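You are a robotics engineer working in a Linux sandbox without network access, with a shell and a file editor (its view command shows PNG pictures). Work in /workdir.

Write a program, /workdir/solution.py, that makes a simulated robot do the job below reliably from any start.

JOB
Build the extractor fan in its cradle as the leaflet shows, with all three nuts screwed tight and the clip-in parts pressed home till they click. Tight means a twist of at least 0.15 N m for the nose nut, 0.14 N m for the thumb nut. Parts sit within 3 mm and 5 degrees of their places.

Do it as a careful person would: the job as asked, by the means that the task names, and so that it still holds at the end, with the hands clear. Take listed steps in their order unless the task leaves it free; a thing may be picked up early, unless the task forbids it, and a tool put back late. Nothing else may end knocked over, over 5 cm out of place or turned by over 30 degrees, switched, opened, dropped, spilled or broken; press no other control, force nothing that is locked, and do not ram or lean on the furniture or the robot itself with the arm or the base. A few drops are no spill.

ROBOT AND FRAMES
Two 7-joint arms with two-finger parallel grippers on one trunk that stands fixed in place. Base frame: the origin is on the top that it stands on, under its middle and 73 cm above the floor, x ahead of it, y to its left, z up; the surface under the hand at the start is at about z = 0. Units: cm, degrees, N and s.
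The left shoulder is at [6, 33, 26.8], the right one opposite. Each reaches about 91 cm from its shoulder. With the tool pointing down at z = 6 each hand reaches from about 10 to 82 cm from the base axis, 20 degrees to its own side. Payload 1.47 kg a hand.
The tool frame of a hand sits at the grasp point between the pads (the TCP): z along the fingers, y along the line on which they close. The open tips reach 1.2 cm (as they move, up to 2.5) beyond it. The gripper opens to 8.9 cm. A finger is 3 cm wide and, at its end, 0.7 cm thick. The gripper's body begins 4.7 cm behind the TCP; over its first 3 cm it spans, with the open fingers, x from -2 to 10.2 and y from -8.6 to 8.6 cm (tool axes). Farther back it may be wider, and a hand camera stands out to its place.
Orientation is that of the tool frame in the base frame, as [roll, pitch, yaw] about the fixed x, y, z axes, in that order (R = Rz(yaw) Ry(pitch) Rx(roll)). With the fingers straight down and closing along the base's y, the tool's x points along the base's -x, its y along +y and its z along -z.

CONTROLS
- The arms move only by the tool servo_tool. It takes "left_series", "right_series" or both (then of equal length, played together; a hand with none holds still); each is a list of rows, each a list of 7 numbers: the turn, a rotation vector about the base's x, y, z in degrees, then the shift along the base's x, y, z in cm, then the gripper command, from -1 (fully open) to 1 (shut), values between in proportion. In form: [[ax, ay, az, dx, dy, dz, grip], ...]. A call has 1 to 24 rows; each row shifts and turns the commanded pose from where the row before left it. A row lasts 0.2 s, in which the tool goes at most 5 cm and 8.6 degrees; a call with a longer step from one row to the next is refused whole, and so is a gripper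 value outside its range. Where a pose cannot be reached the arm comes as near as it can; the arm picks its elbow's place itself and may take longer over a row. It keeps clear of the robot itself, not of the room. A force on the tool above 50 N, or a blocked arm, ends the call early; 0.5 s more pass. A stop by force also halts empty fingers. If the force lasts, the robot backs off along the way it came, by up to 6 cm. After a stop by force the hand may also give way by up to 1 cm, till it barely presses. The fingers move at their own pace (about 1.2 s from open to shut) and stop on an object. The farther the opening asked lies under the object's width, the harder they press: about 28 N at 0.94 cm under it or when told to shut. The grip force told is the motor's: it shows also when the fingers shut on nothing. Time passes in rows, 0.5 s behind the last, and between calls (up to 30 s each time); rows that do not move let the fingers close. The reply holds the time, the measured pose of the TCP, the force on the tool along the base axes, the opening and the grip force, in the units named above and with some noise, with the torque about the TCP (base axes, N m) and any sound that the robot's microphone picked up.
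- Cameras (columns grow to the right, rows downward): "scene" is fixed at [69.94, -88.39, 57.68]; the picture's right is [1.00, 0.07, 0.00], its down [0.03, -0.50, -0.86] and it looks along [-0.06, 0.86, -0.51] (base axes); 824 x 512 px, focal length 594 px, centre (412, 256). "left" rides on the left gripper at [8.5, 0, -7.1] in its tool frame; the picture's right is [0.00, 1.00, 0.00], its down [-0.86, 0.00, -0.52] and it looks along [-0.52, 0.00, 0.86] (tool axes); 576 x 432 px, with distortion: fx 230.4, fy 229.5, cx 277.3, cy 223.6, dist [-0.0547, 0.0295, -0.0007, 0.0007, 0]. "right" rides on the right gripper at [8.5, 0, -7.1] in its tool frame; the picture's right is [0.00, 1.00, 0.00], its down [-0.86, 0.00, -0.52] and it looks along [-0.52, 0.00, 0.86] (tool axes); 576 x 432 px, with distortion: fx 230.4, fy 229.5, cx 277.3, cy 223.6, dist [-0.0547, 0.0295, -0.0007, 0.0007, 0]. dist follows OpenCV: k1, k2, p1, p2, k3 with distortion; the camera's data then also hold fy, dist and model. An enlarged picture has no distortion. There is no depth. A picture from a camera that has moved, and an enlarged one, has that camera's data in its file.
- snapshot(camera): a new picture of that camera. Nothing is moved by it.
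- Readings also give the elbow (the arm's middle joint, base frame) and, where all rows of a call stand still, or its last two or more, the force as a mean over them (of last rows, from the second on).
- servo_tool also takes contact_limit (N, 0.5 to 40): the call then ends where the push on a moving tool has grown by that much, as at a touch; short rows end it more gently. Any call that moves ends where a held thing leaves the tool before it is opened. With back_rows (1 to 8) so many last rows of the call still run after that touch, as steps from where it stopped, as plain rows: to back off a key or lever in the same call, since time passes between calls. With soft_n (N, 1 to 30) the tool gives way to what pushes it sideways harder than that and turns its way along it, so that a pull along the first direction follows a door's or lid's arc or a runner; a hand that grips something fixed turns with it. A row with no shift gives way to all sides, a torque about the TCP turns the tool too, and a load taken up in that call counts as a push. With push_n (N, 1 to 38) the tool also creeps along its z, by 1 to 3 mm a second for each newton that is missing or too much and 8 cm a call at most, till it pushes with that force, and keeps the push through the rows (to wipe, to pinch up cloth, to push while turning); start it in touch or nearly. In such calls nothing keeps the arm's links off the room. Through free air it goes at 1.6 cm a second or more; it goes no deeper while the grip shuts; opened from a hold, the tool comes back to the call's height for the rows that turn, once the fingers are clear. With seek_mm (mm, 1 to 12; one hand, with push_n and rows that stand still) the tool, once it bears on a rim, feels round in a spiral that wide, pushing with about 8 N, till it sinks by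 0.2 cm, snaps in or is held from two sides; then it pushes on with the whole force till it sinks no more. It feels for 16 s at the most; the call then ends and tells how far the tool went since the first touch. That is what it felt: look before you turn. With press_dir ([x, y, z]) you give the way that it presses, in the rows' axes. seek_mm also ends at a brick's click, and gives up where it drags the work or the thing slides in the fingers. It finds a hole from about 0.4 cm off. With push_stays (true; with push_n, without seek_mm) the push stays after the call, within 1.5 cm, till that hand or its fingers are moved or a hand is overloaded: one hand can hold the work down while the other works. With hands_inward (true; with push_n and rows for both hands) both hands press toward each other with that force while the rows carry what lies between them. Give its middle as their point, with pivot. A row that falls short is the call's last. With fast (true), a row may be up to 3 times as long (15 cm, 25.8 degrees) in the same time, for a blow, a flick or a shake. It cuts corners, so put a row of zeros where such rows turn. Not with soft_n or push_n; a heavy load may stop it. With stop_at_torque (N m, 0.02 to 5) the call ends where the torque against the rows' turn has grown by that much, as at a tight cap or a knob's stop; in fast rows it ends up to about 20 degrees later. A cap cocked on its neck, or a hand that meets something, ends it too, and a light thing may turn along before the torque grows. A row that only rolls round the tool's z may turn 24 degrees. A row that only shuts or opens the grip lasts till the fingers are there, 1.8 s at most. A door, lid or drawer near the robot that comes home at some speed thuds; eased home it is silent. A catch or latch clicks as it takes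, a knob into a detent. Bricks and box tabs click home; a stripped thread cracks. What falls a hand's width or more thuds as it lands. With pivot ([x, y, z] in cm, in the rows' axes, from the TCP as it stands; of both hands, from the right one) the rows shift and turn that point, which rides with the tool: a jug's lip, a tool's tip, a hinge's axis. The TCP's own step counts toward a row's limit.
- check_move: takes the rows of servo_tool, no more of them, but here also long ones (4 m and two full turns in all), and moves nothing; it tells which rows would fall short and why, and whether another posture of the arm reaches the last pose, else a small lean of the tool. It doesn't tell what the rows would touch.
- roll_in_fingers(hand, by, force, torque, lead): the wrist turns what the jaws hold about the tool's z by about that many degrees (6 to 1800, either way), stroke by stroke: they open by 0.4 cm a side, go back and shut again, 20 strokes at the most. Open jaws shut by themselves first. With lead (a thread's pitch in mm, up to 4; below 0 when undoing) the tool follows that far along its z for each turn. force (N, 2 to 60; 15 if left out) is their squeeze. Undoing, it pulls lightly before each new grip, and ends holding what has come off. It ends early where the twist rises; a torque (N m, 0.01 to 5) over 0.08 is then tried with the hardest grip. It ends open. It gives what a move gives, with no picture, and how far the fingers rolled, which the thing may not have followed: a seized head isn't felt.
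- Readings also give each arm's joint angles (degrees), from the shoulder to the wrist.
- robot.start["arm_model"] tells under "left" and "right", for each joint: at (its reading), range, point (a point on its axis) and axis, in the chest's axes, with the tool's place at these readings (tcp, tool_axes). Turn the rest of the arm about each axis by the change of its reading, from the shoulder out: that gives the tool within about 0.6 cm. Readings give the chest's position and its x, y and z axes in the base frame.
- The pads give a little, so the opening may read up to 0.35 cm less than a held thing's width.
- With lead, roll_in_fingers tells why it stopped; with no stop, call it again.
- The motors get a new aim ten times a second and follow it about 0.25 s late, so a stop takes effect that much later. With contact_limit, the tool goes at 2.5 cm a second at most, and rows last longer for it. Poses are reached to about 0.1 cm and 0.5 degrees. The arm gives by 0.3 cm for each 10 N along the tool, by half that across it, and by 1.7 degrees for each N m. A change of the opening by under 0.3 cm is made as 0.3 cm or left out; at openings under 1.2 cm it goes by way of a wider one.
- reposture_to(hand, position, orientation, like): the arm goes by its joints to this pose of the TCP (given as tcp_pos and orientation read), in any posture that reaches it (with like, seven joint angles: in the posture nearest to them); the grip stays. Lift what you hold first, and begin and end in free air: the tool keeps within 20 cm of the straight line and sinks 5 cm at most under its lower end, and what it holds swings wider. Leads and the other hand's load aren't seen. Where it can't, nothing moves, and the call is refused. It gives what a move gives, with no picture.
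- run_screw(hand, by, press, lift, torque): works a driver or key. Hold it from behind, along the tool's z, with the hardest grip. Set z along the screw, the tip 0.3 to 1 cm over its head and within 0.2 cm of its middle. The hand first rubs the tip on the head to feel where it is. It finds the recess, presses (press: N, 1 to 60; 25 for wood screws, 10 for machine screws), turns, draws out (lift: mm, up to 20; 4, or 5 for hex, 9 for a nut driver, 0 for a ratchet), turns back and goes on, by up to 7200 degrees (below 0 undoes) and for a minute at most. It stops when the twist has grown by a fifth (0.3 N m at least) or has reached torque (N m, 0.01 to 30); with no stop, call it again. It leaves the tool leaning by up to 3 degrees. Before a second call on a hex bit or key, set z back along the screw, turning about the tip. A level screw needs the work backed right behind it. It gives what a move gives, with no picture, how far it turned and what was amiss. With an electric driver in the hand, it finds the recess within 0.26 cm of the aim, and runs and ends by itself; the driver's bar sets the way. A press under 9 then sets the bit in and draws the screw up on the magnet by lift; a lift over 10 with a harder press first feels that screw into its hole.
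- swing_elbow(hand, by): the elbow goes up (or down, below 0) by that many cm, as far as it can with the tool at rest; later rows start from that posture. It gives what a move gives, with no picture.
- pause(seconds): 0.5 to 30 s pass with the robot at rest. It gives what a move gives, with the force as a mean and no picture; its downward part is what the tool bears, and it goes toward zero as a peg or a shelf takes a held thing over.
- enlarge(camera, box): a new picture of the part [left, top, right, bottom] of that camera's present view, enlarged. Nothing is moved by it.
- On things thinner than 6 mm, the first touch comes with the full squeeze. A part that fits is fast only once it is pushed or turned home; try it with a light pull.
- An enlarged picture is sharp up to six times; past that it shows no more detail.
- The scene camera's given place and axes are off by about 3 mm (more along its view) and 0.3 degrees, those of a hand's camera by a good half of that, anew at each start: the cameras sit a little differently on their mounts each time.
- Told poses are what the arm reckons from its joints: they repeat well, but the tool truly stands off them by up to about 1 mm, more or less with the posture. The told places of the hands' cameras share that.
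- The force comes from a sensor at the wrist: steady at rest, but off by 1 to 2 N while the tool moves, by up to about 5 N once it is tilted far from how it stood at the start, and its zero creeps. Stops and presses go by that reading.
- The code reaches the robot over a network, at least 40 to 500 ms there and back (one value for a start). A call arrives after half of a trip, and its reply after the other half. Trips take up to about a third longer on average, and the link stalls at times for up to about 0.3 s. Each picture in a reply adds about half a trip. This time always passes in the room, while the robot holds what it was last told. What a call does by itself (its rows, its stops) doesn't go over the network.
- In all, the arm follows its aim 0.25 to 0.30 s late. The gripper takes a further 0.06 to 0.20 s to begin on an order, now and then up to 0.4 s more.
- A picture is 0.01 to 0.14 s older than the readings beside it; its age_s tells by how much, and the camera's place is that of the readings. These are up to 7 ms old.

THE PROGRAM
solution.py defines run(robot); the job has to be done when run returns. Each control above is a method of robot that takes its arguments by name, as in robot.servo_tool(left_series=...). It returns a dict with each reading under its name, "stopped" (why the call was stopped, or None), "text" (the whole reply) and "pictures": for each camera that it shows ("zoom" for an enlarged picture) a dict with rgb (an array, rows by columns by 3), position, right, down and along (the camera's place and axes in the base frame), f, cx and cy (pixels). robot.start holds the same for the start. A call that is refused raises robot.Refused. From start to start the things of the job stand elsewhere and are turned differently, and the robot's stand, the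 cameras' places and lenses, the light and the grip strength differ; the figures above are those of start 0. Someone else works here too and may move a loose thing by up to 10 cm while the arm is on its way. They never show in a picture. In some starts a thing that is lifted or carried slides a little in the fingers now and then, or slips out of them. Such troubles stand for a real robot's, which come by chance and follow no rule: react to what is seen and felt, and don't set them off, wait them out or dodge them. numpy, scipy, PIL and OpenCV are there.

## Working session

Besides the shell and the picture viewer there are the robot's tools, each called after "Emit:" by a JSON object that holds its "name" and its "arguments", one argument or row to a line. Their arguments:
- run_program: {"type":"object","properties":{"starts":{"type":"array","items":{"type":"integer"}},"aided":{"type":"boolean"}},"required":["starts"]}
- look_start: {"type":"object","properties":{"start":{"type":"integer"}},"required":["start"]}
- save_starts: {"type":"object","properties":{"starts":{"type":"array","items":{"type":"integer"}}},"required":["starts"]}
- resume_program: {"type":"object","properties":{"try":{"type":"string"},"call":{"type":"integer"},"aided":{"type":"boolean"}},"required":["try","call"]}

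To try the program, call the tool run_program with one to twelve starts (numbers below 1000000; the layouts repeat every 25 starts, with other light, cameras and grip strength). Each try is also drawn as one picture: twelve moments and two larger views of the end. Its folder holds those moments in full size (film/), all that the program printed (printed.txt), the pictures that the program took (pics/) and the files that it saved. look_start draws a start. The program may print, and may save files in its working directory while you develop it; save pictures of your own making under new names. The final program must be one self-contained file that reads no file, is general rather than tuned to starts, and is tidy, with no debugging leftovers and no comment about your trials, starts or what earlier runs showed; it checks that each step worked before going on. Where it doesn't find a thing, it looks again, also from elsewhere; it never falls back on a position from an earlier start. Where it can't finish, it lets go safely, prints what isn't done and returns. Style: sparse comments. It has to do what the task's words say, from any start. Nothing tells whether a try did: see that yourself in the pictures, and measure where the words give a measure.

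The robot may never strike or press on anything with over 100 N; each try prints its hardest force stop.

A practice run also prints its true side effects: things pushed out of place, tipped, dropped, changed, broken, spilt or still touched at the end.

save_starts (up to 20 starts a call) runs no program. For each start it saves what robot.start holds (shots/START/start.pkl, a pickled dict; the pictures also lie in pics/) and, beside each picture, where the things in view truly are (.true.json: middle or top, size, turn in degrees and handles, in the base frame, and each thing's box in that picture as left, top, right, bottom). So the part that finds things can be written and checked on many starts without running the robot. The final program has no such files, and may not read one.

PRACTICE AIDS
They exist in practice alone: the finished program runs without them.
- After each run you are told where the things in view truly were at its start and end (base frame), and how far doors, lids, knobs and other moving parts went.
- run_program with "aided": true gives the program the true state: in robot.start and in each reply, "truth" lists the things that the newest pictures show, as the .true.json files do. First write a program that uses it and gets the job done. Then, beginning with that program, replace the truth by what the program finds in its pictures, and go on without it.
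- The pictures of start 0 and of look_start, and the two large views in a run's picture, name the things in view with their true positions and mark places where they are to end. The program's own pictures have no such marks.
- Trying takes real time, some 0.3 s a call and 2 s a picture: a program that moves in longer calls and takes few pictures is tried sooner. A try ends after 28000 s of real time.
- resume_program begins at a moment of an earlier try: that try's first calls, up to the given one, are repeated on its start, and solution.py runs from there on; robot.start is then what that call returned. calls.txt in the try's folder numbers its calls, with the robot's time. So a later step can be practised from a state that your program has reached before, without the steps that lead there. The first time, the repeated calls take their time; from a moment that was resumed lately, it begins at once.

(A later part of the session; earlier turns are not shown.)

View /tmp/sheet_102_21.png

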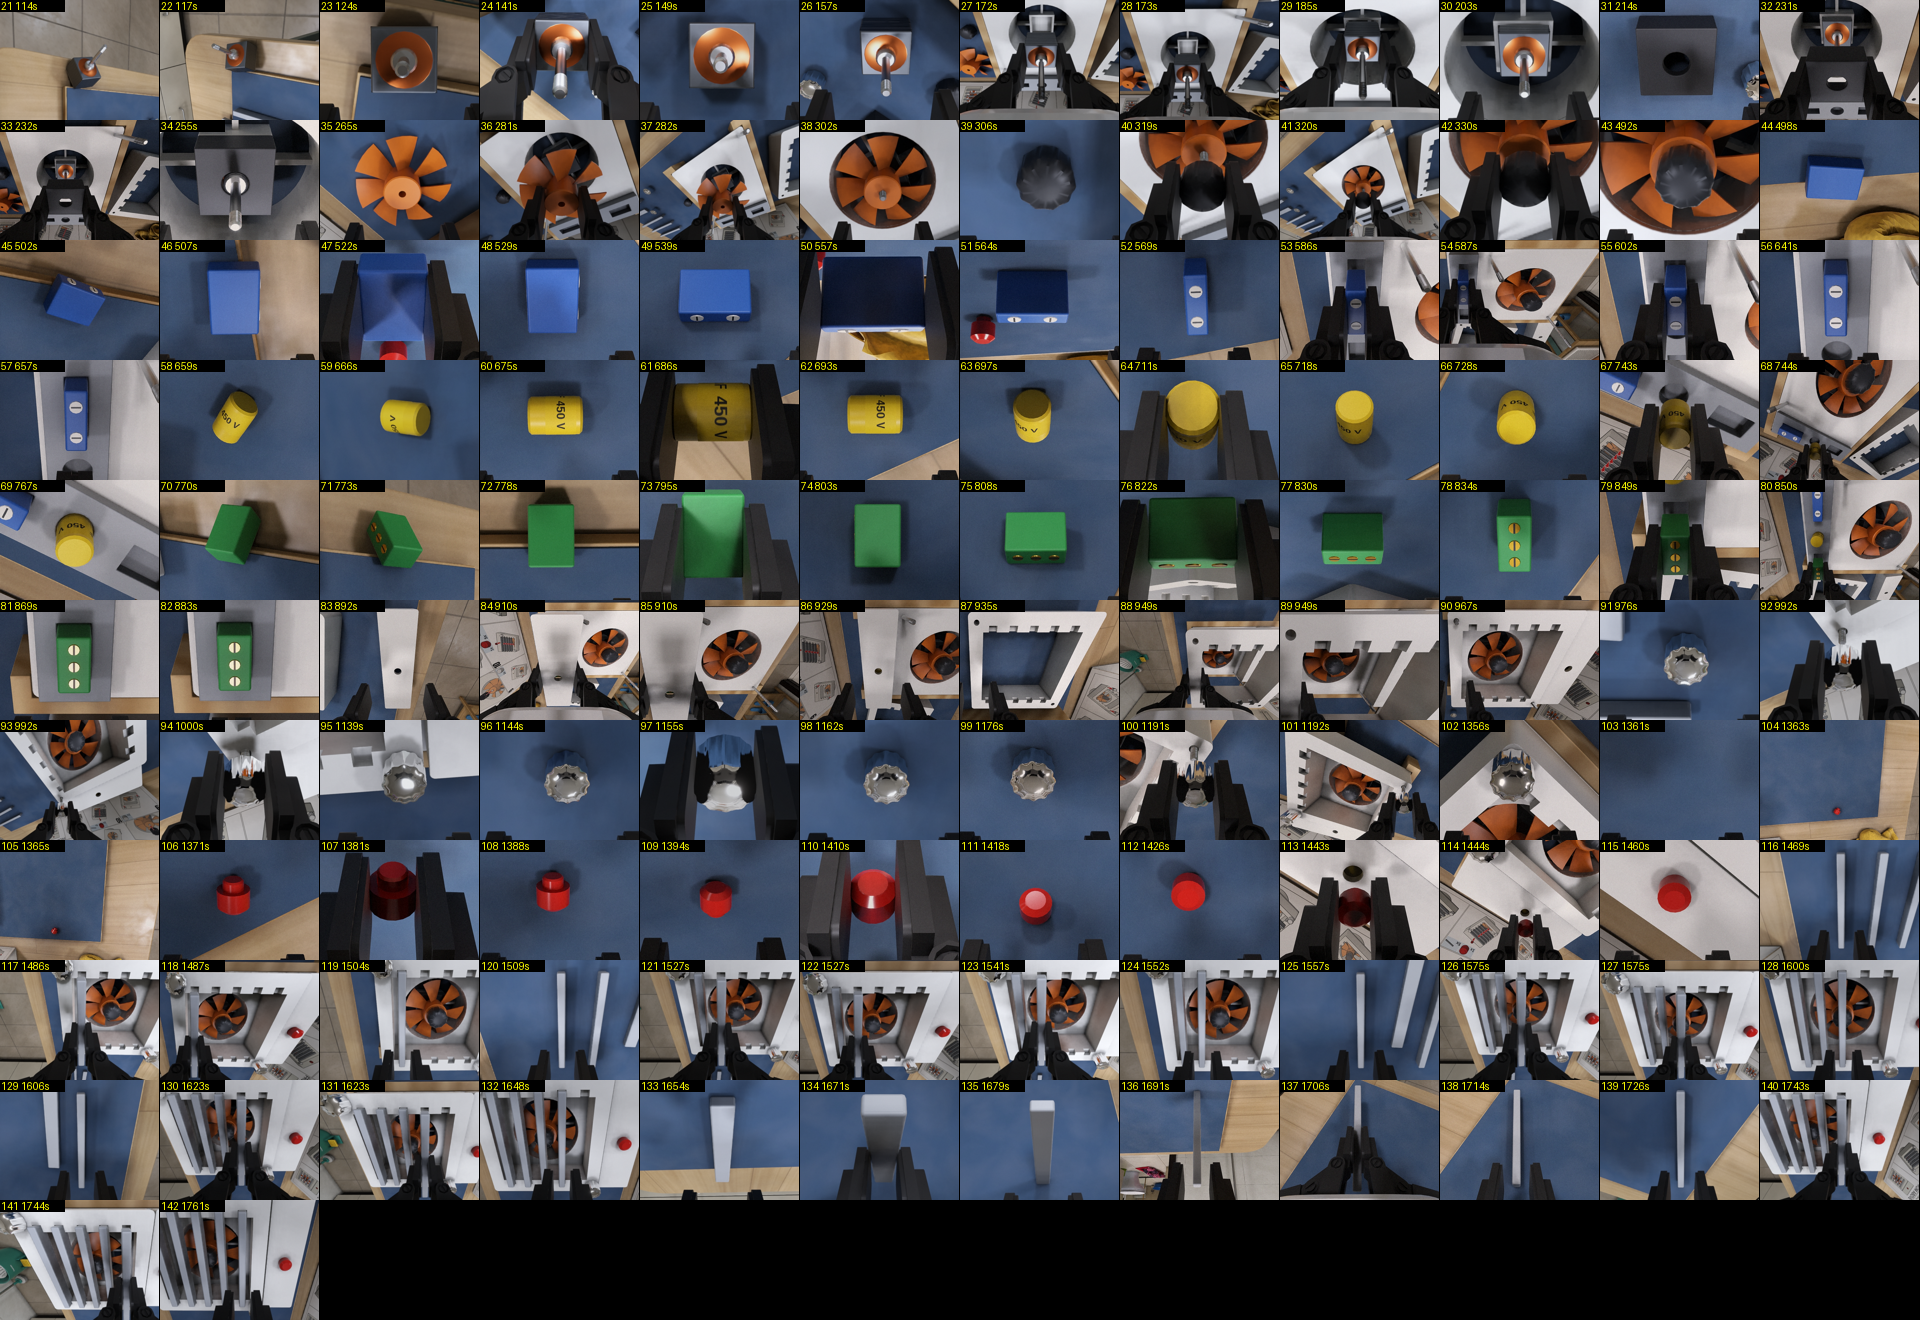

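View /tmp/sheet_103_21.png

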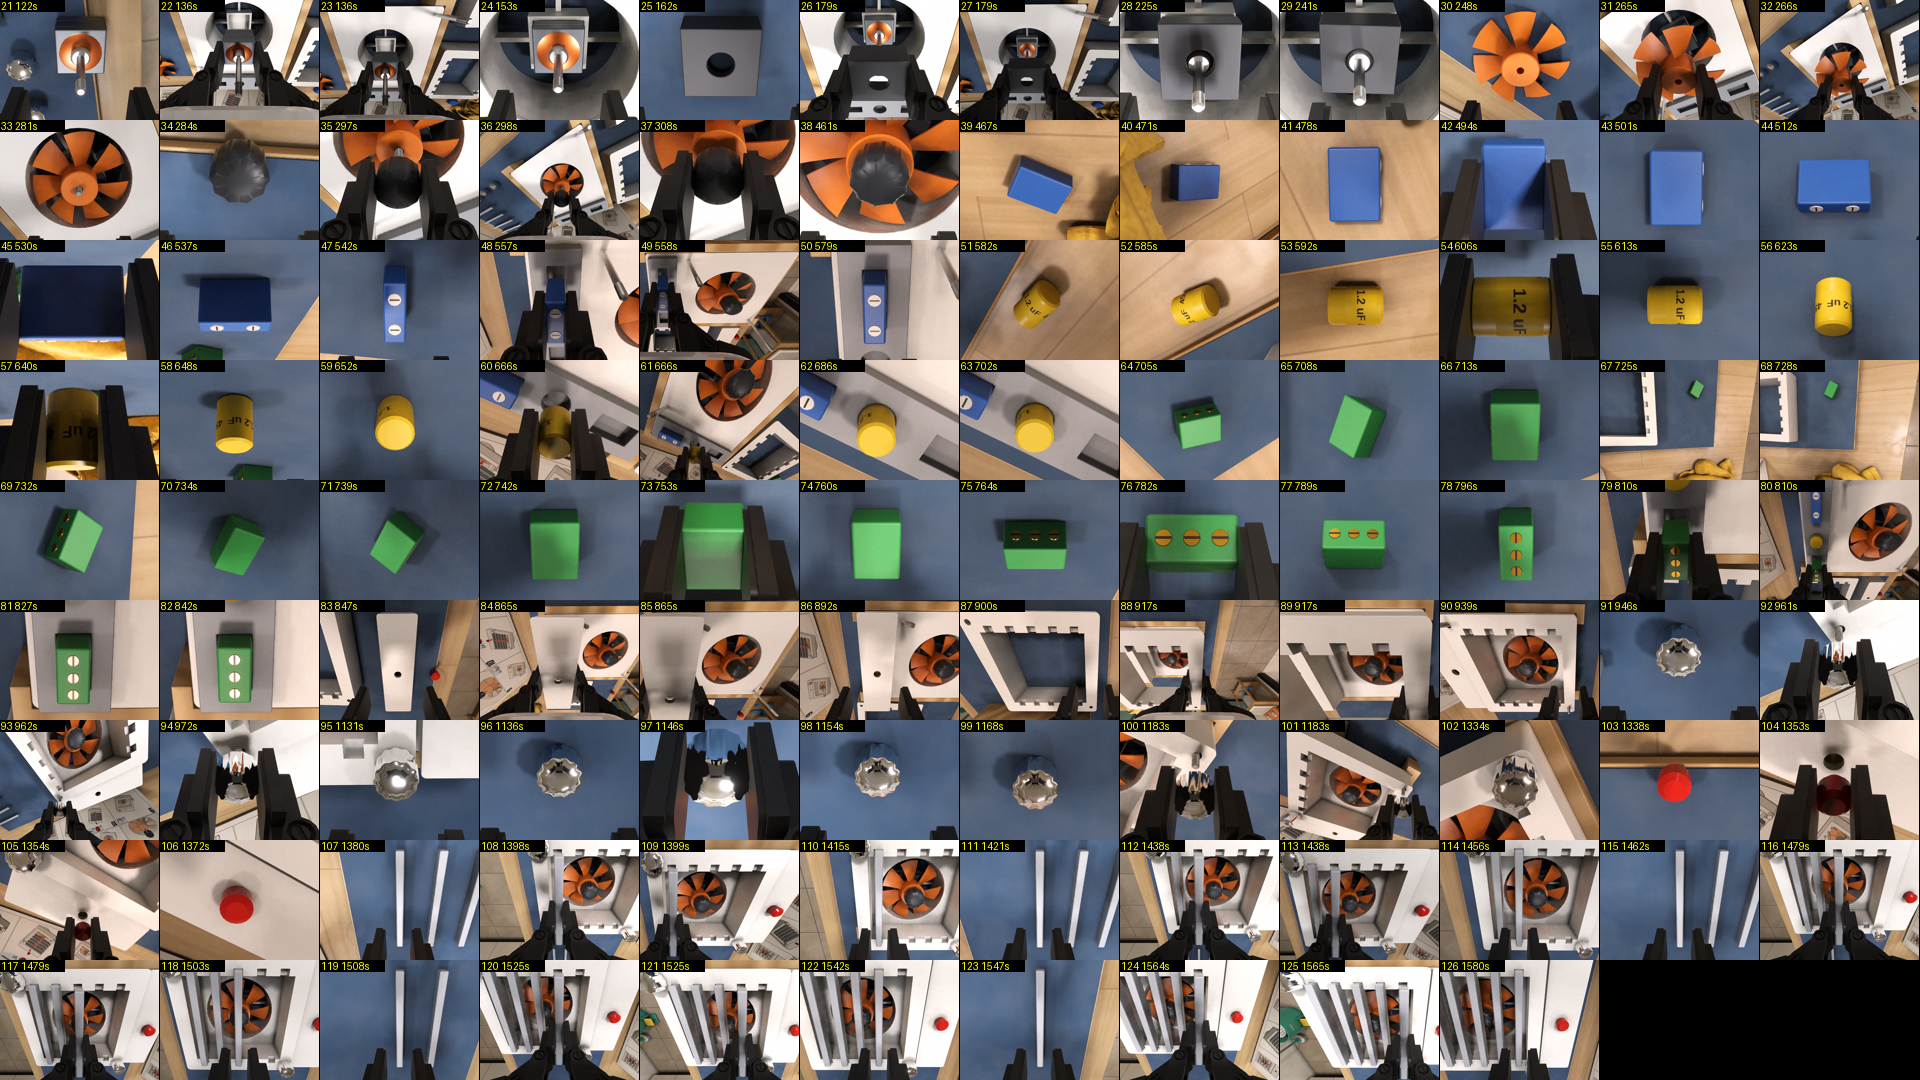

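View /tmp/sheet_105_21.png

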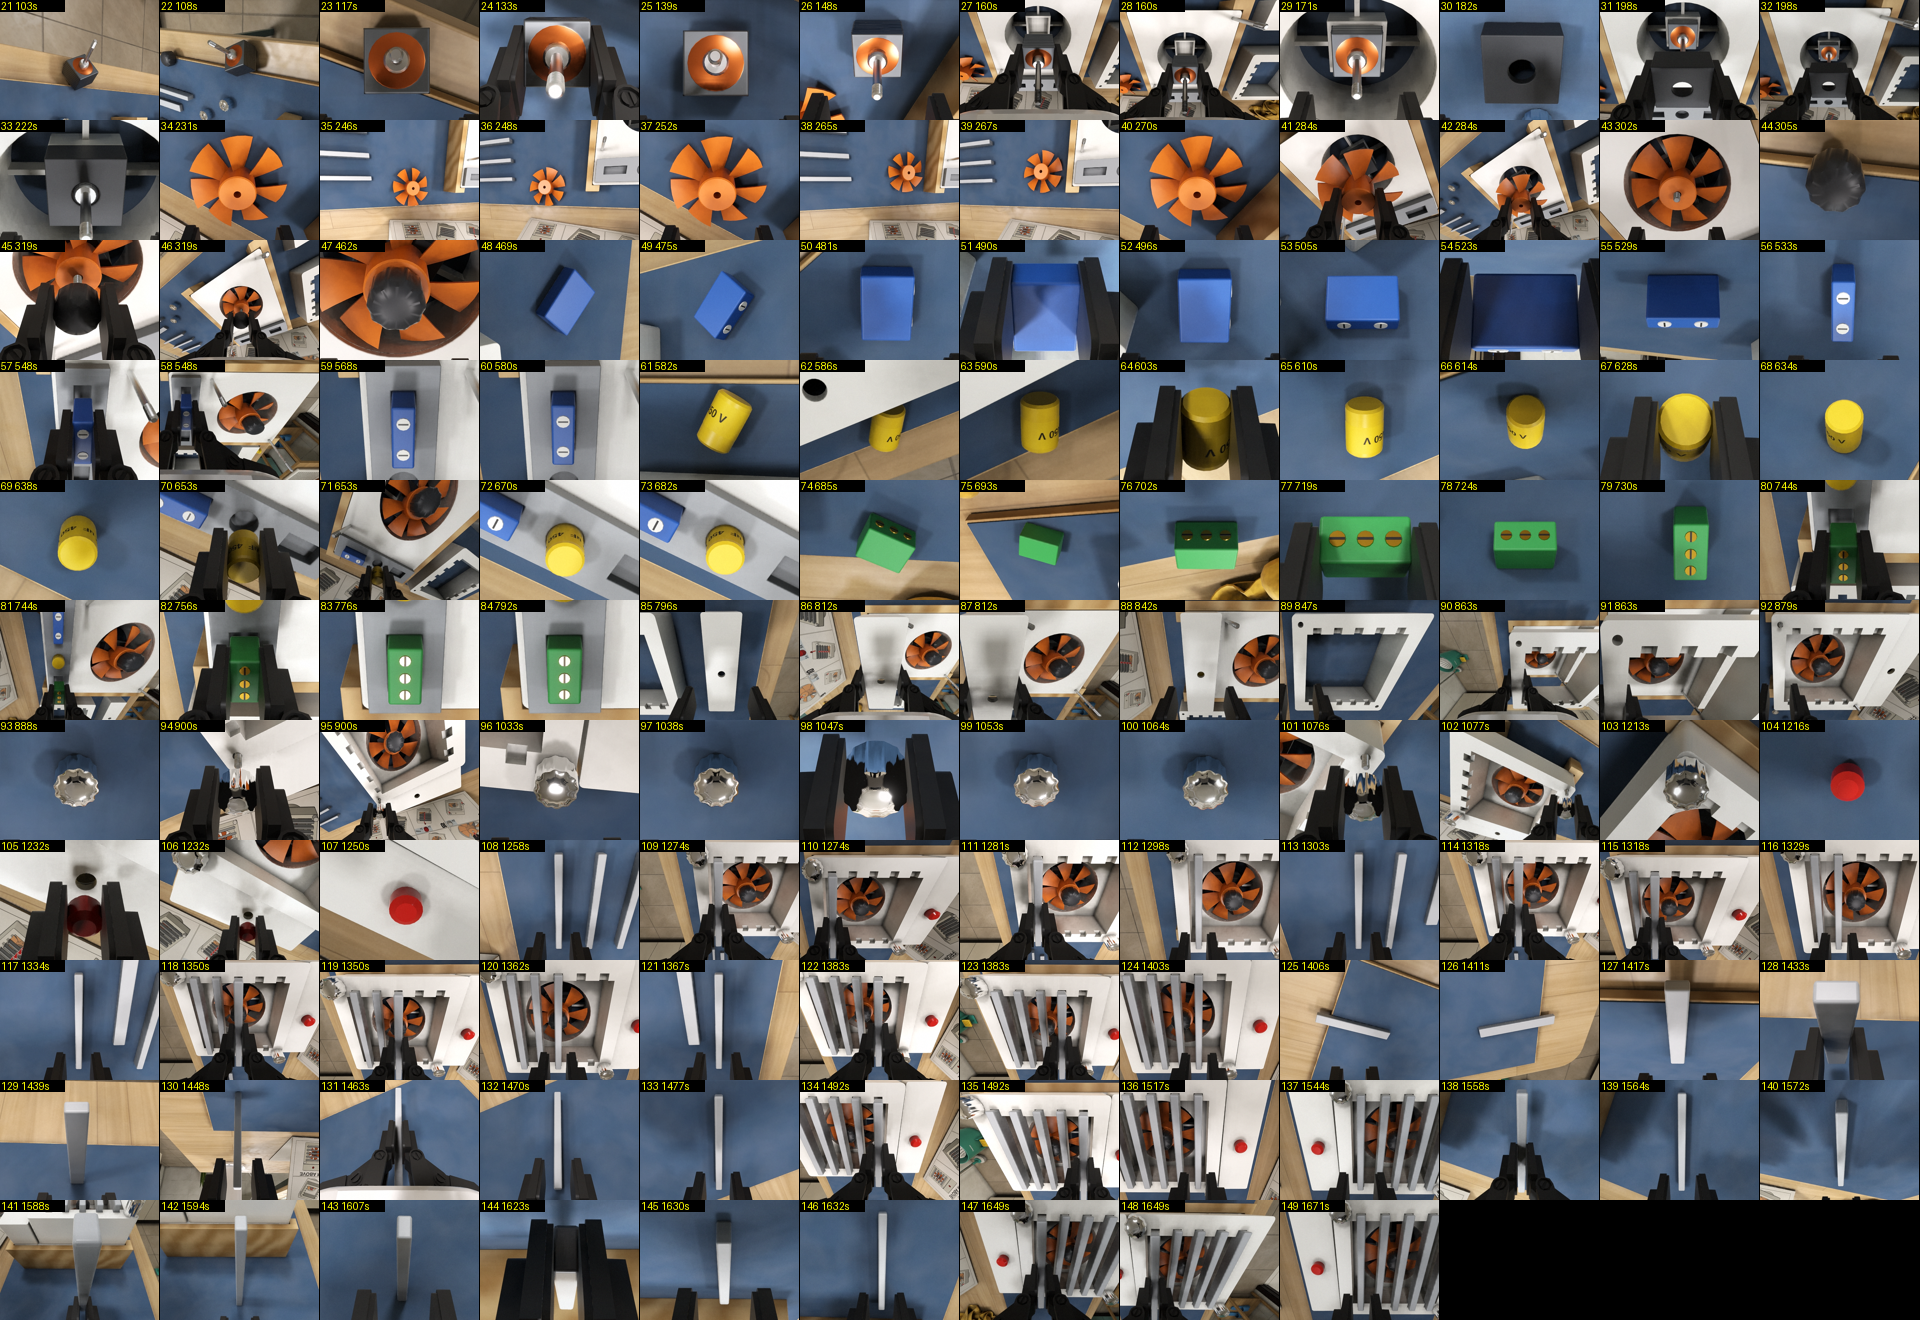

